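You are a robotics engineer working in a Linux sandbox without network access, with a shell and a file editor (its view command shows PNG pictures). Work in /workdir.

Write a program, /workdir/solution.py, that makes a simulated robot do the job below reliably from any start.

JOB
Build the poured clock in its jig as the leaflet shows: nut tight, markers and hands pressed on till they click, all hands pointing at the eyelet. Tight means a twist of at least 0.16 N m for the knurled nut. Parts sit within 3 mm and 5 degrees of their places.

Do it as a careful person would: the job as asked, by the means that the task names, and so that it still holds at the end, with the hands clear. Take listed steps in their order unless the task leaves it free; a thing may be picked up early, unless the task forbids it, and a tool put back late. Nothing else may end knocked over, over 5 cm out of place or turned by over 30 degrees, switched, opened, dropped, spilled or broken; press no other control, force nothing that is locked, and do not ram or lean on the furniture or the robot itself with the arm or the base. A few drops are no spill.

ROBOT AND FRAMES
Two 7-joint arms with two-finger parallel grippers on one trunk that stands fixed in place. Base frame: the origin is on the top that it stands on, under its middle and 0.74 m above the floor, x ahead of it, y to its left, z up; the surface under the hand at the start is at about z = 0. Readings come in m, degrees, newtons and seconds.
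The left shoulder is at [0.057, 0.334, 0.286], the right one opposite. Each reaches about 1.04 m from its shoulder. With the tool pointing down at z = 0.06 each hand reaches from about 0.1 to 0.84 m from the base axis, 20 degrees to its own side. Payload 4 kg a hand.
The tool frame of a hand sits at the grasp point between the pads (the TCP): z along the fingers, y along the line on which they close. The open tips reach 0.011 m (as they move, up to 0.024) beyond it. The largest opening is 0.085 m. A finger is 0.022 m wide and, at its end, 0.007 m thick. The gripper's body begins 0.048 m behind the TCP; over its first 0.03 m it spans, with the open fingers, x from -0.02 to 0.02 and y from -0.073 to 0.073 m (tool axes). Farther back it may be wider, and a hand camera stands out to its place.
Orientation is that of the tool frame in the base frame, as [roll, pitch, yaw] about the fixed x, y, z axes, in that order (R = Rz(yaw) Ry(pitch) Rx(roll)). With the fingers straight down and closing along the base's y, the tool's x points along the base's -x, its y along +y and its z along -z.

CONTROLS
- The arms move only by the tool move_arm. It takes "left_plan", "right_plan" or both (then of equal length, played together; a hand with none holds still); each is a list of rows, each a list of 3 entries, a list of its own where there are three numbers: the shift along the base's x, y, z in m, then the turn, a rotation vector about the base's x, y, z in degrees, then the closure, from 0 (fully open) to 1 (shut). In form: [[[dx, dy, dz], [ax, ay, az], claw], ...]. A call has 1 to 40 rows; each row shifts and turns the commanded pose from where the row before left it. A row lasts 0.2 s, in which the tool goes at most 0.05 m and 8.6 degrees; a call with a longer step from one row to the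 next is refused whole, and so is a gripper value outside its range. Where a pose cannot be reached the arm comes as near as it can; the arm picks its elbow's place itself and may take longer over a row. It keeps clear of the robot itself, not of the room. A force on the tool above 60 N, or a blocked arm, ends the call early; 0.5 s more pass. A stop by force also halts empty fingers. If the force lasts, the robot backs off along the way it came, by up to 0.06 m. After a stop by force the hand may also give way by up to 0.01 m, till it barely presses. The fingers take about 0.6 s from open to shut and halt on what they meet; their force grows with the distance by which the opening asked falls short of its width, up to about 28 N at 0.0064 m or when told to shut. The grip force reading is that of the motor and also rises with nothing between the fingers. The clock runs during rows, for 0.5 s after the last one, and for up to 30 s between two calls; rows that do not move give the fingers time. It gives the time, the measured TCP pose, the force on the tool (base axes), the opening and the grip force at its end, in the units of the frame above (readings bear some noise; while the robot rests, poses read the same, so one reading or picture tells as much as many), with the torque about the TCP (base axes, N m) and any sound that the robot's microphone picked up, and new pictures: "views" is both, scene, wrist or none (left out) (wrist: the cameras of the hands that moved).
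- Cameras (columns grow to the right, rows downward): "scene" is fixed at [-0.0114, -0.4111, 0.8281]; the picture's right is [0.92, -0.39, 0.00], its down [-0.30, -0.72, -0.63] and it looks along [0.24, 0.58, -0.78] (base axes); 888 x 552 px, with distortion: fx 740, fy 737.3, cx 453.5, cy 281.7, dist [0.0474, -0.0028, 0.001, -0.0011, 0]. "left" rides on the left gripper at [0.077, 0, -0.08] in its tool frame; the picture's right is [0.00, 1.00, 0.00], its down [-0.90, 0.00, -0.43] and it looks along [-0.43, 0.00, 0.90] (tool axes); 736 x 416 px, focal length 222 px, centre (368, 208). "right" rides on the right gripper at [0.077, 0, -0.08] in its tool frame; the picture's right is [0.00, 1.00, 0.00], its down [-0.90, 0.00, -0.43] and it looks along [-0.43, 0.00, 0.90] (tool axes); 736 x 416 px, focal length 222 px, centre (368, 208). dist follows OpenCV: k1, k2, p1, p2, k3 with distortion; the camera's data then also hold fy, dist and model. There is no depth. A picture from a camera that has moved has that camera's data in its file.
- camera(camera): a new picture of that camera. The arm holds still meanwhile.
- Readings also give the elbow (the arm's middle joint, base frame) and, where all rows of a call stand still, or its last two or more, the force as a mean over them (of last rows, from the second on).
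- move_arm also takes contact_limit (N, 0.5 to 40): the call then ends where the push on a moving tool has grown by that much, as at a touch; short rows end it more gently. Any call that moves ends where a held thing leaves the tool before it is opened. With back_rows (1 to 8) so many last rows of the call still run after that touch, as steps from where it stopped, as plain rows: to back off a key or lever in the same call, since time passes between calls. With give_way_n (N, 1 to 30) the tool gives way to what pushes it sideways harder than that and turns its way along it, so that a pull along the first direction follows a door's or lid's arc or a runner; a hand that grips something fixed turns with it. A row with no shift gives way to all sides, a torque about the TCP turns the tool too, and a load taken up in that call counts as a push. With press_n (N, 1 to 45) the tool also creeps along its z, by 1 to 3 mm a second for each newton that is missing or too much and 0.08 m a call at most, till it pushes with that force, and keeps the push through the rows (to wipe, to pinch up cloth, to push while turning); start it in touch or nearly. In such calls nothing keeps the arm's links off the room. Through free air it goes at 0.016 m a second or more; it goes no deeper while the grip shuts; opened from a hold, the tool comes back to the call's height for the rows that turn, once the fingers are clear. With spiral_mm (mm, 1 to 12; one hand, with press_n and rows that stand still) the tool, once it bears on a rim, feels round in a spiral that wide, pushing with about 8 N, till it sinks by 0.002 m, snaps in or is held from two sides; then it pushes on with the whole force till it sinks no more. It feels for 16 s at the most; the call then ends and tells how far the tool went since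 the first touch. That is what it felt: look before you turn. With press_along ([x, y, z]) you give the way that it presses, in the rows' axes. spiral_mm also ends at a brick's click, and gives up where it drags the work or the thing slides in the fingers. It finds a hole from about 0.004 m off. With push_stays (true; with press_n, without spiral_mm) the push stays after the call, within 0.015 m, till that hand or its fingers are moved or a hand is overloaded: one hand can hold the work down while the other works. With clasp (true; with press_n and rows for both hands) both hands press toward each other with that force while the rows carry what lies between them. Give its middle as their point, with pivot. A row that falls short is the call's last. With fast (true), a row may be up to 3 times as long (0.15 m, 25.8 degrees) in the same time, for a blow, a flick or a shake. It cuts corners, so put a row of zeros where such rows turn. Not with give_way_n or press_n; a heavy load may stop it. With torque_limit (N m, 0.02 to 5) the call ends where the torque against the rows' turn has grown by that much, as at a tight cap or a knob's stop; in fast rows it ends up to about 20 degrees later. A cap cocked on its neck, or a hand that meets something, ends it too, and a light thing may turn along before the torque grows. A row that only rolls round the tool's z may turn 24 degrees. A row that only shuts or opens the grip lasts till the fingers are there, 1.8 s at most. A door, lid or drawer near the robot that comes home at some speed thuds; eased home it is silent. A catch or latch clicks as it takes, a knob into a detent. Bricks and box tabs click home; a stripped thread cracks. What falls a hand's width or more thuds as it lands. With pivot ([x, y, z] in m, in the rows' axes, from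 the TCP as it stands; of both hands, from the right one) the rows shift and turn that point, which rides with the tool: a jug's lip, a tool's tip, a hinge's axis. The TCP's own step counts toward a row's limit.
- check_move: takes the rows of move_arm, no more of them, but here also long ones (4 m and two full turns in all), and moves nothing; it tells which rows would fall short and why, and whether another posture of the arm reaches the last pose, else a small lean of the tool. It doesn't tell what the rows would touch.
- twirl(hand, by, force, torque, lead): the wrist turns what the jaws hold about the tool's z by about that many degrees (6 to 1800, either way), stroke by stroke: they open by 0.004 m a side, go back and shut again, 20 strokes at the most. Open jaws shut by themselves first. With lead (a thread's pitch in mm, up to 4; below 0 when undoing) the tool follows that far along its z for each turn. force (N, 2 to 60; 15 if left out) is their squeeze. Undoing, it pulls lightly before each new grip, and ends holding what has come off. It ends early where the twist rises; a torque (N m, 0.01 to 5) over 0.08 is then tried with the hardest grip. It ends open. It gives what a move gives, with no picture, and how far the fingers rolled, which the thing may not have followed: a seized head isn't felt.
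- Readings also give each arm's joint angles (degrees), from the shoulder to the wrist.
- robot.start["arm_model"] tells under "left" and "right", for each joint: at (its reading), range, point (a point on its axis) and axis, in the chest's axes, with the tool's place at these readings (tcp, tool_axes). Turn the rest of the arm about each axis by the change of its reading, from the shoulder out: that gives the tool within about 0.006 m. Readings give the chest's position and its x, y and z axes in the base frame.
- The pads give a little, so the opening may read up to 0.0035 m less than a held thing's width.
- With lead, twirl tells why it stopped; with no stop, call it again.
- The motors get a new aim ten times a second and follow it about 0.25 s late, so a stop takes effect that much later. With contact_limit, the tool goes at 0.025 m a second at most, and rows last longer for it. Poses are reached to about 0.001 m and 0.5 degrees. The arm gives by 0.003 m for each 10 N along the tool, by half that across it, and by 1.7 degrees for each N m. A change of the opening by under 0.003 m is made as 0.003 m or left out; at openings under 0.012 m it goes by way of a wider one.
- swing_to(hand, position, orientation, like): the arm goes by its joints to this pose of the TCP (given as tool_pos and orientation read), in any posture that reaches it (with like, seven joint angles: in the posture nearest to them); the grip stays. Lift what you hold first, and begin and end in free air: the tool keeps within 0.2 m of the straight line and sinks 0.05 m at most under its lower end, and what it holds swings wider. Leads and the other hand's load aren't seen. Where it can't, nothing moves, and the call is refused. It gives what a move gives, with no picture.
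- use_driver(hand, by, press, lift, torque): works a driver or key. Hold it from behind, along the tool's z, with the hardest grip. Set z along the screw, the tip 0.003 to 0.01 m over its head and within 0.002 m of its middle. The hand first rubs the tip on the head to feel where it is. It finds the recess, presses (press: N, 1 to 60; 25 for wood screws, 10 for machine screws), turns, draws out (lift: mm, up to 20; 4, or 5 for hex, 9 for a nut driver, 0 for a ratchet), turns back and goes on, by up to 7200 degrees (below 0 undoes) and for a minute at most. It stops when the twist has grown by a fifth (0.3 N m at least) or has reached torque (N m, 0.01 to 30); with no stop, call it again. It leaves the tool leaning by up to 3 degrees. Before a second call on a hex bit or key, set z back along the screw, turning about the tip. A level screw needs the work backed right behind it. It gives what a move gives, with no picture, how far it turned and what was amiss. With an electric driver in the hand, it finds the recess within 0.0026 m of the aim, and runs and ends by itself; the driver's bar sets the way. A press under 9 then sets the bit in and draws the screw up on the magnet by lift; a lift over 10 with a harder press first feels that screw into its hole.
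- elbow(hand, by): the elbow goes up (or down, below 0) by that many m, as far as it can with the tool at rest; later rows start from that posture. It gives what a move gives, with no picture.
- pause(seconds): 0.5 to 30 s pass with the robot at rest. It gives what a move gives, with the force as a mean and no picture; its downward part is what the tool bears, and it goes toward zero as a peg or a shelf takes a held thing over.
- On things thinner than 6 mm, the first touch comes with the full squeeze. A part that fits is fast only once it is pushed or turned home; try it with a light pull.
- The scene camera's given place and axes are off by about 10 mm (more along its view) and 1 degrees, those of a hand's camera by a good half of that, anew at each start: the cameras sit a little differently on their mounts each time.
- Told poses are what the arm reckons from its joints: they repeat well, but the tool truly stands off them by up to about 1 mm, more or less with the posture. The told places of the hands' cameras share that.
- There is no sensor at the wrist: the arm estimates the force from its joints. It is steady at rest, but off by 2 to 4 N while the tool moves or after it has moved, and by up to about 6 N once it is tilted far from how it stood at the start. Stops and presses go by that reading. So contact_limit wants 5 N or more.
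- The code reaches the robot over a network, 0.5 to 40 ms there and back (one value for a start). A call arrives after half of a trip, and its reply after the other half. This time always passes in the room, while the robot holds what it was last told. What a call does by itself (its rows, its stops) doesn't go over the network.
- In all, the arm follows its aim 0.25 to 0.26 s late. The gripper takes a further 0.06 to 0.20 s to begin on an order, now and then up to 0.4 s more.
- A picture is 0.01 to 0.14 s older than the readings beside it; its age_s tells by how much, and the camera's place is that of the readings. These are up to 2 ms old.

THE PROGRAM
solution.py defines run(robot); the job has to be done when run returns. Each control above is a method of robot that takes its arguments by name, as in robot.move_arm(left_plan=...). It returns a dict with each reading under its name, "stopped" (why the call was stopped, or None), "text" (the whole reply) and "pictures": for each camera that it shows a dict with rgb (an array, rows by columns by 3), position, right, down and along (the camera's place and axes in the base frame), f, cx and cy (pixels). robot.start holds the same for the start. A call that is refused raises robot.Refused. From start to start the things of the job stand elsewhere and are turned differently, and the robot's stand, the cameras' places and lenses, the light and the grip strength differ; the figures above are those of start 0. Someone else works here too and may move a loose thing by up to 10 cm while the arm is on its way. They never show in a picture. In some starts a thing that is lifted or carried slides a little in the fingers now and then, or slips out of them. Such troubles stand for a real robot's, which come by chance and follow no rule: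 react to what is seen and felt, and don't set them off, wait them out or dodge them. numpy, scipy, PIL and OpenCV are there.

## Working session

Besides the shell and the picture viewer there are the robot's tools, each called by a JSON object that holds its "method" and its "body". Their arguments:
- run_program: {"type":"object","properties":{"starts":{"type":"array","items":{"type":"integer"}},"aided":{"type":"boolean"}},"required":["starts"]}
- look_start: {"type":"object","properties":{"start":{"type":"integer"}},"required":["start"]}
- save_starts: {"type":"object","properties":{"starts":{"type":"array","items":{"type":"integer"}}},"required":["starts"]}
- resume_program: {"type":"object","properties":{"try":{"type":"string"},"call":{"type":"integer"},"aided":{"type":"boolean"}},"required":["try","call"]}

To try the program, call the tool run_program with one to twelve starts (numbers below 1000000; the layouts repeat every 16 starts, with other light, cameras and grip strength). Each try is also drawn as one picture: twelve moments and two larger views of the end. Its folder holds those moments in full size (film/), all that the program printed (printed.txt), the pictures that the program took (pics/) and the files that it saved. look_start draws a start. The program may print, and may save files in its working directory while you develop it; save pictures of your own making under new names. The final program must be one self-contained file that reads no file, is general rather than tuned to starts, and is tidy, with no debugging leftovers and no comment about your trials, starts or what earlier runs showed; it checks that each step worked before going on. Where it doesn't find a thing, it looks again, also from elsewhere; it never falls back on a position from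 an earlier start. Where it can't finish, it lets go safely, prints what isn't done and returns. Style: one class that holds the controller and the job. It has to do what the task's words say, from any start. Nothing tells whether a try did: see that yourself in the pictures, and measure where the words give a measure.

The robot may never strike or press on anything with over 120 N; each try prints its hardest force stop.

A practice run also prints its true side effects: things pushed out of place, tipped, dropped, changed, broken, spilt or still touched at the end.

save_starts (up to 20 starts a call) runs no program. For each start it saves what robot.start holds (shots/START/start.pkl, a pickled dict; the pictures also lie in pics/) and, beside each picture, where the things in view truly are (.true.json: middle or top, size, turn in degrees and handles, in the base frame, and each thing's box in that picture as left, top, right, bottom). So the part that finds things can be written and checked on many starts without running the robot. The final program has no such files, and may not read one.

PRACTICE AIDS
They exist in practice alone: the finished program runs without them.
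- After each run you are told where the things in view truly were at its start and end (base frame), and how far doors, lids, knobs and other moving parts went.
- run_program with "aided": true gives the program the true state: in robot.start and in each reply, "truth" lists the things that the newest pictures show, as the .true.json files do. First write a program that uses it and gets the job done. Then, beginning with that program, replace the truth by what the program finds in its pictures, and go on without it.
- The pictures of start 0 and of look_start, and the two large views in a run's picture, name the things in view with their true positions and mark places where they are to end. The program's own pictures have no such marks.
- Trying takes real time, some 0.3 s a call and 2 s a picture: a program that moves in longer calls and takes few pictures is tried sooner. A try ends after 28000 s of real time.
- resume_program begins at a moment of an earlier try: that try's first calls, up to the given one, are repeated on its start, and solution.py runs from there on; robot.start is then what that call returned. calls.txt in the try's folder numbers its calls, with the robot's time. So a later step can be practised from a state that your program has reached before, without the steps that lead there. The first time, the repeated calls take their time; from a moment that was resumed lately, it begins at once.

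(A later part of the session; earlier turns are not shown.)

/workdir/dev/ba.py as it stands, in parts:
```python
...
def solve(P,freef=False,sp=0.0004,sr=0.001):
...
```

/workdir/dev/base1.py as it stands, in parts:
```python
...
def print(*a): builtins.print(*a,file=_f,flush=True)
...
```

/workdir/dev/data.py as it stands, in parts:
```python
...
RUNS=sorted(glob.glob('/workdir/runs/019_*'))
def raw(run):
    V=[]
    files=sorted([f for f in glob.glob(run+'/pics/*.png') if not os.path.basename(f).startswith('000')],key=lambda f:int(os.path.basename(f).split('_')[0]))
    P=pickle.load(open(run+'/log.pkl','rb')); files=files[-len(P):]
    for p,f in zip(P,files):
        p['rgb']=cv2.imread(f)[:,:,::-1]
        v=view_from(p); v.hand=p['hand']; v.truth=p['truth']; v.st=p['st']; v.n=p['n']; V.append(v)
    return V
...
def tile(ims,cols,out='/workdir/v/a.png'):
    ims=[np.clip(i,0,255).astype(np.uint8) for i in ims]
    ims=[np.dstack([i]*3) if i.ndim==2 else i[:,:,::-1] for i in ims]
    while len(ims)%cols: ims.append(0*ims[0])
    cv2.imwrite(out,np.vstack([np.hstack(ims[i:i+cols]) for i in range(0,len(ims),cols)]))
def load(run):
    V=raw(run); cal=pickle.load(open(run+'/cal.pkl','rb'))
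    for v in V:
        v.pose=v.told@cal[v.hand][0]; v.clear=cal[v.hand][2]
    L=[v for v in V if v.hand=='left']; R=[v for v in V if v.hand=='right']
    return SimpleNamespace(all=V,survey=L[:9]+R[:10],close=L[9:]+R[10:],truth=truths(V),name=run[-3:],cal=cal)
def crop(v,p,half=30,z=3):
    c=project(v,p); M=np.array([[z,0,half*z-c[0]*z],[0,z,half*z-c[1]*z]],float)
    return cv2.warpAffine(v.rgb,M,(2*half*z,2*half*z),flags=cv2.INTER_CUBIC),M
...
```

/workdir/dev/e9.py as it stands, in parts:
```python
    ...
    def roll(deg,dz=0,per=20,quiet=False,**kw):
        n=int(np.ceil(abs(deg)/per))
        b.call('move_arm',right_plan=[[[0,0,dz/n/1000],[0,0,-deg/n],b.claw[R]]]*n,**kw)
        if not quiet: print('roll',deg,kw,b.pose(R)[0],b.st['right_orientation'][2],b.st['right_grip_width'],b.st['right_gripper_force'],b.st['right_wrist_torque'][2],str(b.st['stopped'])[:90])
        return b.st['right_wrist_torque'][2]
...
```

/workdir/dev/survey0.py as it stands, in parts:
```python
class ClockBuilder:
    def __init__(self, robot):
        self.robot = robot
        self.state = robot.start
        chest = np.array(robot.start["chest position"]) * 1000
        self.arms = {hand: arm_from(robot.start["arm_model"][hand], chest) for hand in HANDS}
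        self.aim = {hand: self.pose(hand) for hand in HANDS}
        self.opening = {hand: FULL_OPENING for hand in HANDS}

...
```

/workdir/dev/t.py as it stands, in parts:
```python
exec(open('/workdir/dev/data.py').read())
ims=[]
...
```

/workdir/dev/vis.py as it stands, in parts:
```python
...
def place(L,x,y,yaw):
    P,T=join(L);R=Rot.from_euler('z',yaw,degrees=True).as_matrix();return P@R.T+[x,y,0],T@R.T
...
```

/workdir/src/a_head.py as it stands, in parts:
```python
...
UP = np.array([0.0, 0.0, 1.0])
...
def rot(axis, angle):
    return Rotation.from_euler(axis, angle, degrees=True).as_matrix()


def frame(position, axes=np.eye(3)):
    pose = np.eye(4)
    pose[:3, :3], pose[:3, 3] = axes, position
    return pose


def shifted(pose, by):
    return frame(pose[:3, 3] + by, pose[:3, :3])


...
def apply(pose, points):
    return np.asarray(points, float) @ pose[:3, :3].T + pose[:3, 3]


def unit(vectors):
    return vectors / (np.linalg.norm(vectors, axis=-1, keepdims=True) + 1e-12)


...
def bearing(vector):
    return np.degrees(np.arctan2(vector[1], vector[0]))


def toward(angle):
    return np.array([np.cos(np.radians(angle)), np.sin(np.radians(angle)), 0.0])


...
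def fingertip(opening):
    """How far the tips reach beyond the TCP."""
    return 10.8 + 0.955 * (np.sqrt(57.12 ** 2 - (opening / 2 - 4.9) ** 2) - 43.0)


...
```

View /workdir/v/a.png

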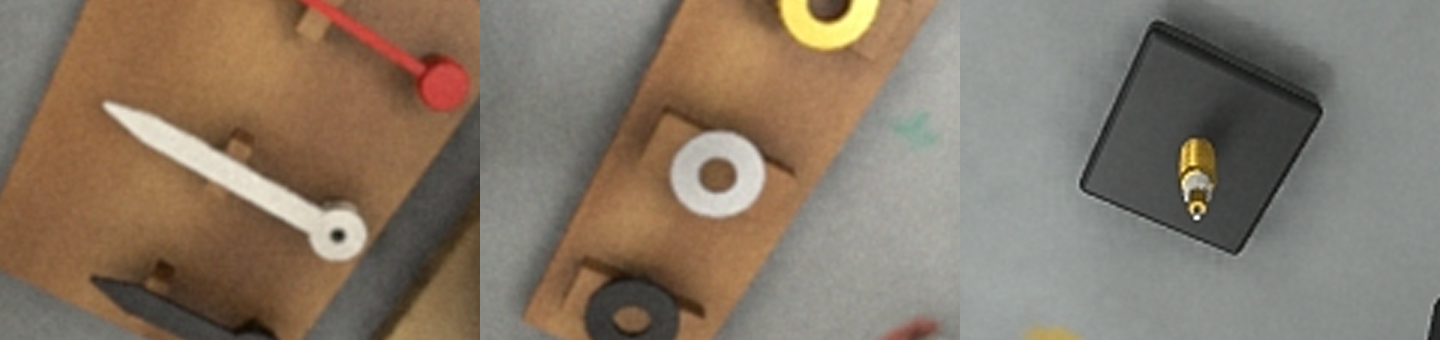

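```bash
cd /workdir && cat > src/b_camera.py <<'EOF'


# ---------------------------------------------------------------- pictures

def gripper_boxes(opening):
    """The gripper as convex blocks, each given by its corners in the tool frame."""
    tip, gap = fingertip(opening), opening / 2
    blocks = [[(x, y, z) for x in (-20, 20) for y, z in ((-73, -48), (73, -48), (-45, -110), (45, -110))]]
    for side in (-1, 1):
        blocks.append([(x, side * y, z) for x in (-11, 11)
                       for y, z in ((gap, tip), (gap + 7, tip), (gap, tip - 38), (gap + 15, tip - 38))])
        blocks.append([(x, side * y, z) for x in (-19, 19)
                       for y, z in ((gap, tip - 38), (gap + 24, tip - 38), (8, -48), (73, -48))])
    return np.array(blocks, float)


def view_from(picture, tool, opening):
    """A picture with its camera as the robot tells it, and the pose and opening of the hand that took it."""
    axes = Rotation.from_matrix(np.array([picture[key] for key in ("right", "down", "along")]).T).as_matrix()
    told = frame(np.array(picture["position"]) * 1000, axes)
    view = SimpleNamespace(raw=np.ascontiguousarray(picture["rgb"]), told=told, tool=tool, opening=opening,
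                           f=picture["f"], centre=np.array([picture["cx"], picture["cy"]]) - 0.5)
    return corrected(view, SimpleNamespace(mount=np.eye(4), offset=np.zeros(3), grey=np.full(3, 128.0)))


def corrected(view, camera):
    """Applies what is known of the camera: its mount, its arm's offset and its colour cast."""
    view.pose = view.told @ camera.mount
    hidden = np.zeros(view.raw.shape[:2], np.uint8)
    for block in gripper_boxes(view.opening):
        corners = project(view, apply(view.tool, np.maximum(block, [-99, -99, -85])))
        cv2.fillConvexPoly(hidden, cv2.convexHull(np.clip(corners, -3000, 3000).astype(np.int32)), 1)
    view.clear = 1 - cv2.dilate(hidden, np.ones((5, 5)), borderValue=1).astype(np.float32)
    view.pose = shifted(view.pose, -camera.offset)
    view.rgb = (view.raw * (128 / camera.grey)).astype(np.float32)
    view.maps = {}
    return view


def project(view, points):
    local = (np.asarray(points, float) - view.pose[:3, 3]) @ view.pose[:3, :3]
    return local[..., :2] / np.maximum(local[..., 2:], 1.0) * view.f + view.centre


def sample(image, pixels, method=cv2.INTER_LINEAR):
    """The image at any array of pixel places; zero outside it."""
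    flat = np.clip(pixels, -10, 10000).astype(np.float32).reshape(-1, 2)
    padded = np.concatenate([flat, np.zeros((512 - len(flat) % 512, 2), np.float32)]).reshape(-1, 512, 2)
    values = cv2.remap(image, padded, None, method).reshape(-1, *image.shape[2:])[:len(flat)]
    return values.reshape(pixels.shape[:-1] + image.shape[2:])


def match_features(views):
    """For each spot seen in two views: the views' numbers and the rays to it in the cameras' axes."""
    sift, matcher = cv2.SIFT_create(contrastThreshold=0.015, enable_precise_upscale=True), cv2.BFMatcher()
    features = []
    for view in views:
        points, looks = sift.detectAndCompute(view.raw.mean(2).astype(np.uint8), view.clear.astype(np.uint8))
        small = [i for i, point in enumerate(points) if point.size < 10]
        flat = (np.array([points[i].pt for i in small]) - view.centre) / view.f
        features.append((unit(np.c_[flat, np.ones(len(flat))]), looks[small]))
    pairs = np.array([(i, j, *features[i][0][best.queryIdx], *features[j][0][best.trainIdx])
                      for i in range(len(views)) for j in range(i)
                      if np.linalg.norm(views[i].told[:3, 3] - views[j].told[:3, 3]) > 40
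                      for best, second in matcher.knnMatch(features[i][1], features[j][1], k=2)
                      if best.distance < 0.75 * second.distance])
    pairs = pairs[np.linalg.norm(pairs[:, 2:5] - pairs[:, 5:], axis=1) > 0.03]
    return pairs[:, :2].astype(int), pairs[:, 2:].reshape(-1, 2, 3)


def nudge(x):
    """The small motion that three shifts and a rotation vector stand for."""
    return frame(x[:3], Rotation.from_rotvec(x[3:6], degrees=True).as_matrix())


def measure_camera(views):
    """The mount and colour cast of a hand's camera, from spots that its views have in common."""
    numbers, rays = match_features(views)
    told = np.array([view.told for view in views])

    def lines(x):
        poses = (told @ nudge(x))[numbers]
        return poses[..., :3, 3], np.einsum("npij,npj->npi", poses[..., :3, :3], rays)

    def misses(x):
        origins, ways = lines(x)
        normals = np.cross((origins[:, 1] - origins[:, 0])[:, None], ways)
        return views[0].f * (normals[:, 0] * ways[:, 1]).sum(1) / np.linalg.norm(normals, axis=(1, 2))

    x = np.zeros(6)
    for scale in (8, 3, 1, 0.4):
        x = least_squares(misses, x, loss="cauchy", f_scale=scale, x_scale=[3, 3, 3, 1, 1, 1]).x
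    origins, ways = lines(x)
    good = (abs(misses(x)) < 0.7) & ((ways[:, 0] * ways[:, 1]).sum(1) < 0.97)
    across = np.eye(3) - ways[good, :, :, None] * ways[good, :, None, :]
    spots = np.linalg.solve(across.sum(1), np.einsum("npij,npj->ni", across, origins[good])[..., None])[..., 0]
    pixels = np.concatenate([view.raw[view.clear > 0][::9] for view in views]).astype(float)
    plain = np.ptp(pixels, axis=1) < 0.22 * pixels.max(1)
    return SimpleNamespace(mount=nudge(x), offset=np.zeros(3), grey=np.median(pixels[plain], 0), spots=spots)


def edge_field(image, blur=0.8):
    """Edge direction at twice its angle, with a length from 0 to 1 that tells how clear the edge is."""
    smooth = cv2.GaussianBlur(image, (0, 0), blur)
    dx, dy = (cv2.Sobel(smooth, cv2.CV_32F, a, 1 - a, scale=0.125) for a in (1, 0))
    xx, yy, xy = (dx * dx).sum(2), (dy * dy).sum(2), (dx * dy).sum(2)
    return np.dstack([xx - yy, 2 * xy]) / (xx + yy + 80 / blur)[..., None]


def ramp(values, low, high):
    return np.clip((values - low) / (high - low), 0, 1)


def layer(view, name):
    """The view's edge field, or how well each pixel fits the named tint, from 0 to 1."""
    if name not in view.maps:
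        red, green, blue = np.moveaxis(cv2.GaussianBlur(view.rgb, (0, 0), 0.7) + 1, 2, 0)
        light = (red + green + blue) / 3
        plain = ramp(np.ptp([red, green, blue], axis=0) / light, 0.26, 0.12)
        typical = np.median(light[view.clear > 0])

        def around():
            return cv2.medianBlur(np.clip(light / 2, 0, 255).astype(np.uint8), 45) * np.float32(2) + 1

        view.maps[name] = {
            "edges": lambda: edge_field(view.rgb),
            "plain": lambda: plain,
            "table": lambda: plain * ramp(light / around(), 1.22, 1.12) * ramp(light / typical, 0.4, 0.55),
            "white": lambda: plain * ramp(light / around(), 1.05, 1.3),
            "black": lambda: ramp(np.maximum(red, green) / typical, 0.8, 0.6) * ramp(blue / red, 0.6, 0.8),
            "brass": lambda: ramp(blue / green, 0.7, 0.55) * ramp(green / red, 0.6, 0.72) * ramp(green / red, 1.12, 1.04),
            "red": lambda: ramp(green / red, 0.56, 0.42) * ramp(blue / green, 0.65, 0.85),
            "wood": lambda: ramp(blue / red, 0.8, 0.65) * ramp(green / red, 0.5, 0.6) * ramp(green / red, 0.98, 0.9),
        }[name]().astype(np.float32)
    return view.maps[name]
EOF
cat > src/c_shapes.py <<'EOF'


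# ---------------------------------------------------------------- the kit's parts as shapes

def circle(radius, at=(0, 0)):
    angles = np.linspace(0, 2 * np.pi, int(np.clip(radius * 3, 12, 90)), endpoint=False)
    return np.c_[np.cos(angles), np.sin(angles)] * radius + at


def square(half):
    return np.array([(half, half), (-half, half), (-half, -half), (half, -half)], float)


def contour(corners, z, spacing=None):
    """Points, tangents and lengths round a level loop: at its corners, or spaced along its sides."""
    corners = np.c_[corners, np.full(len(corners), z)]
    sides = np.roll(corners, -1, 0) - corners
    lengths = np.linalg.norm(sides, axis=1)
    if spacing is None:
        return np.c_[corners, unit(sides + np.roll(sides, 1, 0)), lengths]
    return np.vstack([stroke(corner, corner + side, spacing) for corner, side in zip(corners, sides)])


def stroke(start, end, spacing):
    length = np.linalg.norm(end - start)
    count = int(np.ceil(length / spacing))
    along = (np.arange(count)[:, None] + 0.5) / count
    return np.c_[start + along * (end - start), np.tile([*(end - start) / length, length / count], (count, 1))]


def solid(corners, low, high, spacing=None):
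    """An upright convex body; without a spacing it is round, and its sides show only as an outline."""
    corners = np.array(corners, float)
    normals = unit((np.roll(corners, -1, 0) - corners)[:, ::-1] * [1, -1])
    planes = np.vstack([np.c_[normals, 0 * normals[:, 0], (normals * corners).sum(1)], [0, 0, 1, high], [0, 0, -1, -low]])
    rims = [contour(corners, z, spacing) for z in ((low, high) if high - low > 2 else (high,))]
    return SimpleNamespace(corners=corners, low=low, high=high, planes=planes, rims=np.vstack(rims))


def outline(part, eye):
    """The edges of a part that show from the eye, all in the part's own frame."""
    edges = part.lines + [body.rims for body in part.solids]
    for body in part.solids:
        facing = body.planes[:-2, :3] @ eye > body.planes[:-2, 3]
        if body.high - body.low > 4:
            edges += [stroke(np.r_[corner, body.low + 0.5], np.r_[corner, body.high - 0.5], 2)
                      for corner in body.corners[facing != np.roll(facing, 1)]]
    edges = np.vstack(edges)
    for body in part.solids:
        outside = edges[:, :3] @ body.planes[:, :3].T - body.planes[:, 3] + 0.05
        rate = (eye - edges[:, :3]) @ body.planes[:, :3].T + 1e-9
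        enter = np.where(rate < 0, -outside / rate, 0).max(1)
        leave = np.where(rate > 0, -outside / rate, 1).min(1)
        edges = edges[np.maximum(enter, 0) > leave]
    return edges


def part(name, solids, lines=(), tint=None, paint=(), rings=(), **facts):
    """A part: its edges, points that show its tint, and the radii of the circles on its top."""
    return SimpleNamespace(name=name, solids=solids, lines=list(lines), tint=tint, paint=np.array(paint, float),
                           rings=rings, **facts)


def washer(name, radius, thickness, tint):
    paint = np.c_[circle((radius + BORE) / 2)[::3], np.full(len(circle((radius + BORE) / 2)[::3]), thickness)]
    return part(name, [solid(circle(radius), 0, thickness)], [contour(circle(BORE), thickness)], tint, paint,
                (radius, BORE), top=thickness, width=2 * radius, repeat=0, rests=(16.0,))


def marker(name, radius, peg, tint):
    return part(name, [solid(circle(radius), 5, 15), solid(circle(peg), 0, 5)], tint=tint,
                paint=[(0, 0, 6), (0, 0, 10), (0, 0, 14)], top=15.0, width=2 * radius, peg=2 * peg, repeat=0,
                rests=(0.0, TRAY_TOP - 5))


def clock_hand(name, hub, bore, top, blade, length, tint, seat):
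    taper = length - 2.5 * blade
    shape = [(hub - 1, -blade), (taper, -blade), (length, -0.5), (length, 0.5), (taper, blade), (hub - 1, blade)]
    paint = [(x, 0, top - 1) for x in (-0.7 * hub, 0.7 * hub, 0.4 * length, 0.7 * length)]
    return part(name, [solid(circle(hub), 0, top), solid(shape, 3.5, 5, 2.5)],
                [contour(circle(bore), top)] if bore else [], tint, paint, (hub, bore) if bore else (hub,),
                top=top, width=2 * hub, repeat=360, rests=(14.0,), seat=seat, length=length)


def jig_wall(start):
    arc = np.array([toward(angle)[:2] for angle in np.arange(start, start + 151, 15)])
    return contour(np.vstack([81 * arc, 68 * arc[::-1]]), 46, 7)


BORE = 5.15
TRAY_TOP = 14.0
EYELET = 50.0
HOURS = [74 * toward(-30 * hour) for hour in range(12)]

JIG = part("jig", [solid(circle(2.8, (EYELET, 0)), 20, 55)],
           [jig_wall(-75), jig_wall(105), contour(square(34), 34, 5), contour(square(28.7), 34, 5)],
           rings=(68, 81), top=46.0, repeat=360, rests=(0.0,))
MOVEMENT = part("movement", [solid(square(28), 0, 16, 3), solid(circle(5), 16, 36.5), solid(circle(3.5), 36.5, 44),
                             solid(circle(2), 44, 50)], tint="black", paint=np.c_[square(18), [16] * 4], top=16.0,
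                width=56.0, repeat=90, rests=(0.0,))
FACE = part("face", [solid(circle(90), 0, 6)],
            [contour(circle(5.1), 6), contour(circle(3.5, (EYELET, 0)), 6), contour(circle(6.2, (EYELET, 0)), 6)]
            + [contour(circle(3.8 if hour % 3 else 4.8, place[:2]), 6) for hour, place in enumerate(HOURS)],
            rings=(90,), top=6.0, width=180.0, repeat=360, rests=(45.0,))
RUBBER = washer("rubber washer", 13.6, 3.0, "black")
STEEL = washer("steel washer", 12.0, 1.6, "plain")
NUT = washer("nut", 11.4, 8.0, "brass")
LARGE = marker("large marker", 8.0, 3.3, "brass")
SMALL = marker("small marker", 6.0, 2.5, "white")
HOUR_HAND = clock_hand("hour hand", 8.1, 3.5, 5.8, 4.6, 50.0, "black", 65.0)
MINUTE_HAND = clock_hand("minute hand", 7.1, 2.1, 5.8, 3.5, 66.0, "white", 71.0)
SECOND_HAND = clock_hand("second hand", 5.1, 0, 7.8, 1.2, 72.0, "red", 77.0)
TRAY_HOLE = part("tray hole", [], [contour(circle(3.6), 0)], "wood", np.c_[circle(9)[::3], [0] * 9], (3.6,),
                 top=0.0, repeat=0, rests=(TRAY_TOP,))


def resting_poses(part, levels, fallen=False):
    """How a part may rest with its middle over the origin: upright on each level, or also toppled."""
    turns = np.arange(0, part.repeat, 3 if part is FACE else 6) if part.repeat else [0]
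    poses = [frame(UP * level, rot("z", turn)) for level in levels for turn in turns]
    if part in (LARGE, SMALL):
        for level in levels if fallen else levels[:1]:
            poses.append(frame(UP * (level + 15), rot("y", 180)))
            poses += [frame(UP * (level + part.width / 2) - 10 * toward(turn), rot("z", turn) @ rot("y", 90))
                      for turn in range(0, 360, 20)]
    return poses
EOF
cat > src/d_find.py <<'EOF'


# ---------------------------------------------------------------- finding parts in pictures

def grid_over(low, high, cell):
    xs, ys = (np.arange(a, b, cell) for a, b in zip(low, high))
    return np.stack(np.meshgrid(xs, ys, [0.0], indexing="ij"), -1)[:, :, 0]


def from_above(views, grid, read):
    """The mean over the views of what they show at the points of a level grid; near views count most."""
    total, weights = 0, 1e-3
    for view in views:
        pixels = project(view, grid)
        weight = cv2.erode(sample(view.clear, pixels), np.ones((3, 3))) * nearness(view, grid)
        total = total + np.atleast_3d(read(view, pixels)) * weight[..., None]
        weights = weights + weight
    return (total / weights[..., None]).astype(np.float32)


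def nearness(view, points):
    """Falls with the distance from the camera and with the slant of the sight line."""
    way = view.pose[:3, 3] - points
    return (200 * abs(way[..., 2]) / (way ** 2).sum(-1)) ** 2


def likely_places(views, part, level, low, high, count):
    """Where the views agree on the part's tint and on the circles of its top."""
    cell = 3.0 if part in (JIG, FACE, MOVEMENT) else 1.5
    grid = grid_over(low, high, cell) + UP * (level + (11 if part in (LARGE, SMALL) else part.top))
    size = max(part.rings) if part.rings else part.width / 2
    across = grid_over(*np.outer([-1, 1], [1, 1]) * (np.ceil(size * 1.8 / cell) + [[0], [0.5]]) * cell, cell)
    radius, angle = np.linalg.norm(across, axis=2), np.arctan2(across[..., 0], across[..., 1])

    def match(image, kernel, scale):
        return cv2.filter2D(image, -1, kernel / scale.sum(), borderType=cv2.BORDER_CONSTANT)

    score = 1.0
    if part.tint:
        tint = from_above(views, grid, lambda view, pixels: sample(layer(view, part.tint), pixels))[..., 0]
        inner, outer = radius < size * 0.9, (radius > size * 1.3) & (radius < size * 1.8)
        score = match(tint, outer, outer) if part is TRAY_HOLE else match(tint, inner, inner)
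        if not part.rings:
            score = score - 0.8 * match(tint, outer, outer)
    if part.rings:
        field = from_above(views, grid, lambda view, pixels: edge_field(sample(view.rgb, pixels), 0.6))
        band = sum(np.exp(-((radius - ring) / cell) ** 2) for ring in part.rings)
        score = score * np.maximum(0, sum(match(field[..., i], band * wave(2 * angle), band)
                                          for i, wave in enumerate((np.cos, np.sin))))
    peaks = np.argwhere((score == ndimage.maximum_filter(score, int(2 * size / cell) | 1)) & (score > 0.06))
    peaks = sorted(map(tuple, peaks), key=lambda peak: -score[peak])[:count]
    return [(score[peak], grid[peak] * [1, 1, 0]) for peak in peaks]


def best_views(views, place, count):
    worth = [sample(view.clear, project(view, place + np.c_[square(8), [0] * 4])).min() * nearness(view, place)
             for view in views]
    return [views[i] for i in np.argsort(worth)[::-1][:count] if worth[i] > 0.15 * max(worth)]


def projected_edges(view, part, pose):
    """A part's visible edge points, and their pixel places, normals and lengths in the view."""
    edges = outline(part, apply(np.linalg.inv(pose), view.pose[:3, 3]))
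    pixels = project(view, apply(pose, edges[:, :3]))
    along = project(view, apply(pose, edges[:, :3] + 0.1 * edges[:, 3:6])) - pixels
    seen = sample(view.clear, pixels) > 0.9
    lengths = np.linalg.norm(along, axis=1) * 10 * edges[:, 6]
    return edges[seen, :3], pixels[seen], unit(along[seen, ::-1] * [1, -1]), lengths[seen]


def best_shift(views, part, pose, shifts):
    """Tries a pose at each shift: edges found count for it, edges missing against it."""
    total = np.zeros(len(shifts))
    for view in views:
        points, _, normals, lengths = projected_edges(view, part, pose)
        field = sample(layer(view, "edges"), project(view, apply(pose, points) + shifts[:, None]))
        doubled = np.c_[normals[:, 0] ** 2 - normals[:, 1] ** 2, 2 * normals.prod(1)]
        total += ((field * doubled).sum(2) - 0.3) @ lengths
    return total.max(), shifted(pose, shifts[total.argmax()])


def nearest_edges(view, pixels, normals, reach):
    """How far along its normal each pixel's edge lies, and how sure that edge is."""
    steps = np.arange(-reach - 1, reach + 1.01, 0.25)
    line = pixels[:, None] + normals[:, None] * steps[:, None]
    profile = sum(sample(view.rgb, line + side * normals[:, None, ::-1] * [1, -1], cv2.INTER_CUBIC)
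                  for side in (-0.7, 0, 0.7)) / 3
    slope, steps = np.linalg.norm(profile[:, 4:] - profile[:, :-4], axis=2), steps[3:-3]
    before, here, after = slope[:, :-2], slope[:, 1:-1], slope[:, 2:]
    worth = (here >= after) * (here > before) * np.sqrt(here) * np.exp(-(steps / reach) ** 2)
    best = np.arange(len(pixels)), worth.argmax(1)
    bend = np.minimum(before[best] - 2 * here[best] + after[best], -1e-6)
    offsets = steps[best[1]] + np.clip(0.125 * (before[best] - after[best]) / bend, -0.25, 0.25)
    return offsets, ramp(here[best], 4, 18) * (worth.max(1) > 0)


def refine(views, part, pose, loose=(3, 3, 0.01, 0.01, 0.01, 5), reaches=(2.5, 1.5, 1, 1)):
    """Draws a pose onto the edges in the views; loose says how far each shift and turn may be off."""
    start, total = pose, np.zeros(6)
    pivot = frame(apply(pose, UP * (10 if part in (LARGE, SMALL) else 0)))
    for reach in reaches:
        rows = []
        for view in views:
            points, pixels, normals, lengths = projected_edges(view, part, pose)
            points = apply(pose, points)
            lever = np.radians(points - pivot[:3, 3] - total[:3])
            motions = [*np.eye(3), *(np.cross(axis, lever) for axis in np.eye(3))]
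            rates = [((project(view, points + 0.01 * motion) - pixels) * normals).sum(1) * 100 for motion in motions]
            rows.append(np.column_stack([*nearest_edges(view, pixels, normals, reach), lengths, *rates]))
        rows = np.vstack(rows)
        offsets, sure, lengths, rates = rows[:, 0], rows[:, 1], rows[:, 2], rows[:, 3:]
        prior, change = 1 / np.square(loose), np.zeros(6)
        for _ in range(8):
            weights = sure / (1 + ((offsets - rates @ change) / (0.35 * reach)) ** 2) ** 2
            change = np.linalg.solve((rates.T * weights) @ rates + np.diag(prior),
                                     (rates.T * weights) @ offsets - prior * total)
        total += change
        pose = pivot @ nudge(total) @ np.linalg.inv(pivot) @ start
    hits = sure * np.exp(-((offsets - rates @ change) / 0.7) ** 2)
    return SimpleNamespace(part=part, pose=pose, place=pivot[:3, 3] + total[:3], tint=tint_of(views, part, pose),
                           fit=hits @ lengths / (lengths.sum() + 1), gain=(hits - 0.35) @ lengths / len(views))


def tint_of(views, part, pose):
    if not part.tint:
        return 1.0
    pixels = [project(view, apply(pose, part.paint)) for view in views]
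    seen = np.array([sample(view.clear, at) for view, at in zip(views, pixels)])
    tints = np.array([sample(layer(view, part.tint), at) for view, at in zip(views, pixels)])
    return float((tints * seen).sum() / (seen.sum() + 0.01))


def identify(views, part, place, poses, span):
    """The resting pose near a place that best explains the views."""
    shifts = grid_over([-span] * 2, [span + 0.1] * 2, 1.25).reshape(-1, 3)
    tried = sorted((best_shift(views, part, shifted(pose, place * [1, 1, 0]), shifts) for pose in poses),
                   key=lambda item: -item[0])
    return max((refine(views, part, pose) for _, pose in tried[:3]), key=lambda found: found.gain)
EOF
python - <<'EOF'
s=open('/workdir/dev/data.py').read()
s=s.replace("v=view_from(p);","h=p['hand']; st=p['st']; v=view_from(p,frame(np.array(st[h+'_tool_pos'])*1000,rot('xyz',st[h+'_orientation'])),st[h+'_grip_width']*1000);")
s=s.replace("v.pose=v.told@cal[v.hand][0]; v.clear=cal[v.hand][2]","corrected(v,cal[v.hand])")
s+='''
def draw(v,f,half=30,z=3,col=(255,0,255)):
    im,M=crop(v,f.place+UP*f.part.top/2,half,z); im=np.clip(im,0,255).astype(np.uint8)
    for u in projected_edges(v,f.part,f.pose)[1]@M[:,:2].T+M[:,2]: cv2.circle(im,tuple(np.round(u*16).astype(int)),12,col,-1,cv2.LINE_AA,4)
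    return im
'''
open('/workdir/dev/data.py','w').write(s)
EOF
cat > dev/t_cal.py <<'EOF'
exec(open('/workdir/dev/data.py').read())
ims=[]
for run in RUNS:
    V=raw(run); out={}
    for h,n in (('left',9),('right',10)):
        A=[v for v in V if v.hand==h]; S=A[:n]; t=time.time()
        c=measure_camera(S); c2=measure_camera(A)
        for v in A: corrected(v,c)
        P=likely_places(S,JIG,0,(0,-550),(560,450),2)
        vs=best_views(S,P[0][1]+UP*46,5)
        f=identify(vs,JIG,P[0][1],resting_poses(JIG,[0]),3)
        f=refine(best_views(S,P[0][1]+UP*46,9),JIG,f.pose,(3,3,3,.01,.01,5))
        per=np.array([refine([v],JIG,f.pose,(3,3,3,.01,.01,5)).place-f.place for v in best_views(A,P[0][1]+UP*46,7)])
        rv=lambda M:np.r_[M[:3,3],Rotation.from_matrix(M[:3,:3]).as_rotvec(degrees=True)]
        print(run[-3:],h[0],'d',(rv(c2.mount)-rv(c.mount))[:3],len(c.spots),[round(float(p[0]),2) for p in P],f.place,'%.1f fit %.2f'%(bearing(f.pose[:3,0]),f.fit),'sd',per.std(0),'%.1fs'%(time.time()-t))
        out[h]=c
        if len(ims)<4: ims.append(draw(vs[0],f,95,2))
    pickle.dump(out,open(run+'/cal.pkl','wb'))
tile(ims,4)
EOF
python dev/t_cal.py
```

```text
114 l d [ 0.1   0.73 -0.36] 407 [0.68, 0.26] [315.71   0.49   0.09] 0.1 fit 0.57 sd [0.75 0.3  0.47] 6.9s
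114 r d [-0.2   0.18  0.09] 474 [0.65, 0.29] [315.83   0.     1.74] 179.9 fit 0.87 sd [0.21 0.1  0.19] 10.5s
115 l d [ 0.37 -0.05  0.12] 298 [0.66, 0.32] [313.81 -48.83   0.53] -0.1 fit 0.88 sd [0.16 0.24 0.17] 3.3s
115 r d [-0.42 -0.16  0.31] 355 [0.66, 0.32] [314.7  -49.6    2.48] 0.0 fit 0.75 sd [0.11 0.35 0.15] 15.9s
117 l d [ 0.13  0.5  -0.07] 305 [0.66, 0.33] [316.12 -49.4    0.23] 0.0 fit 0.91 sd [0.1  0.09 0.25] 3.2s
117 r d [-0.2   0.35 -0.26] 362 [0.67, 0.32] [315.1  -49.61   1.37] 0.2 fit 0.72 sd [0.37 0.21 0.27] 7.8sTraceback (most recent call last):
  File "/workdir/dev/t_cal.py", line 11, in <module>
    f=identify(vs,JIG,P[0][1],resting_poses(JIG,[0]),3)
  File "/workdir/src/d_find.py", line 138, in identify
    return max((refine(views, part, pose) for _, pose in tried[:3]), key=lambda found: found.gain)
  File "/workdir/src/d_find.py", line 138, in <genexpr>
    return max((refine(views, part, pose) for _, pose in tried[:3]), key=lambda found: found.gain)
                ~~~~~~^^^^^^^^^^^^^^^^^^^
  File "/workdir/src/d_find.py", line 110, in refine
    rows = np.vstack(rows)
    return _nx.concatenate(arrs, 0, dtype=dtype, casting=casting)
           ~~~~~~~~~~~~~~~^^^^^^^^^^^^^^^^^^^^^^^^^^^^^^^^^^^^^^^
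ValueError: need at least one array to concatenate
```

View /workdir/v/a.png

```text
The path /workdir/v/a.png does not exist. Please provide a valid path.
```

```bash
cd /workdir && ls
```

```text
dev
pics
runs
shots
solution.py
src
start0
tl.py
v
```

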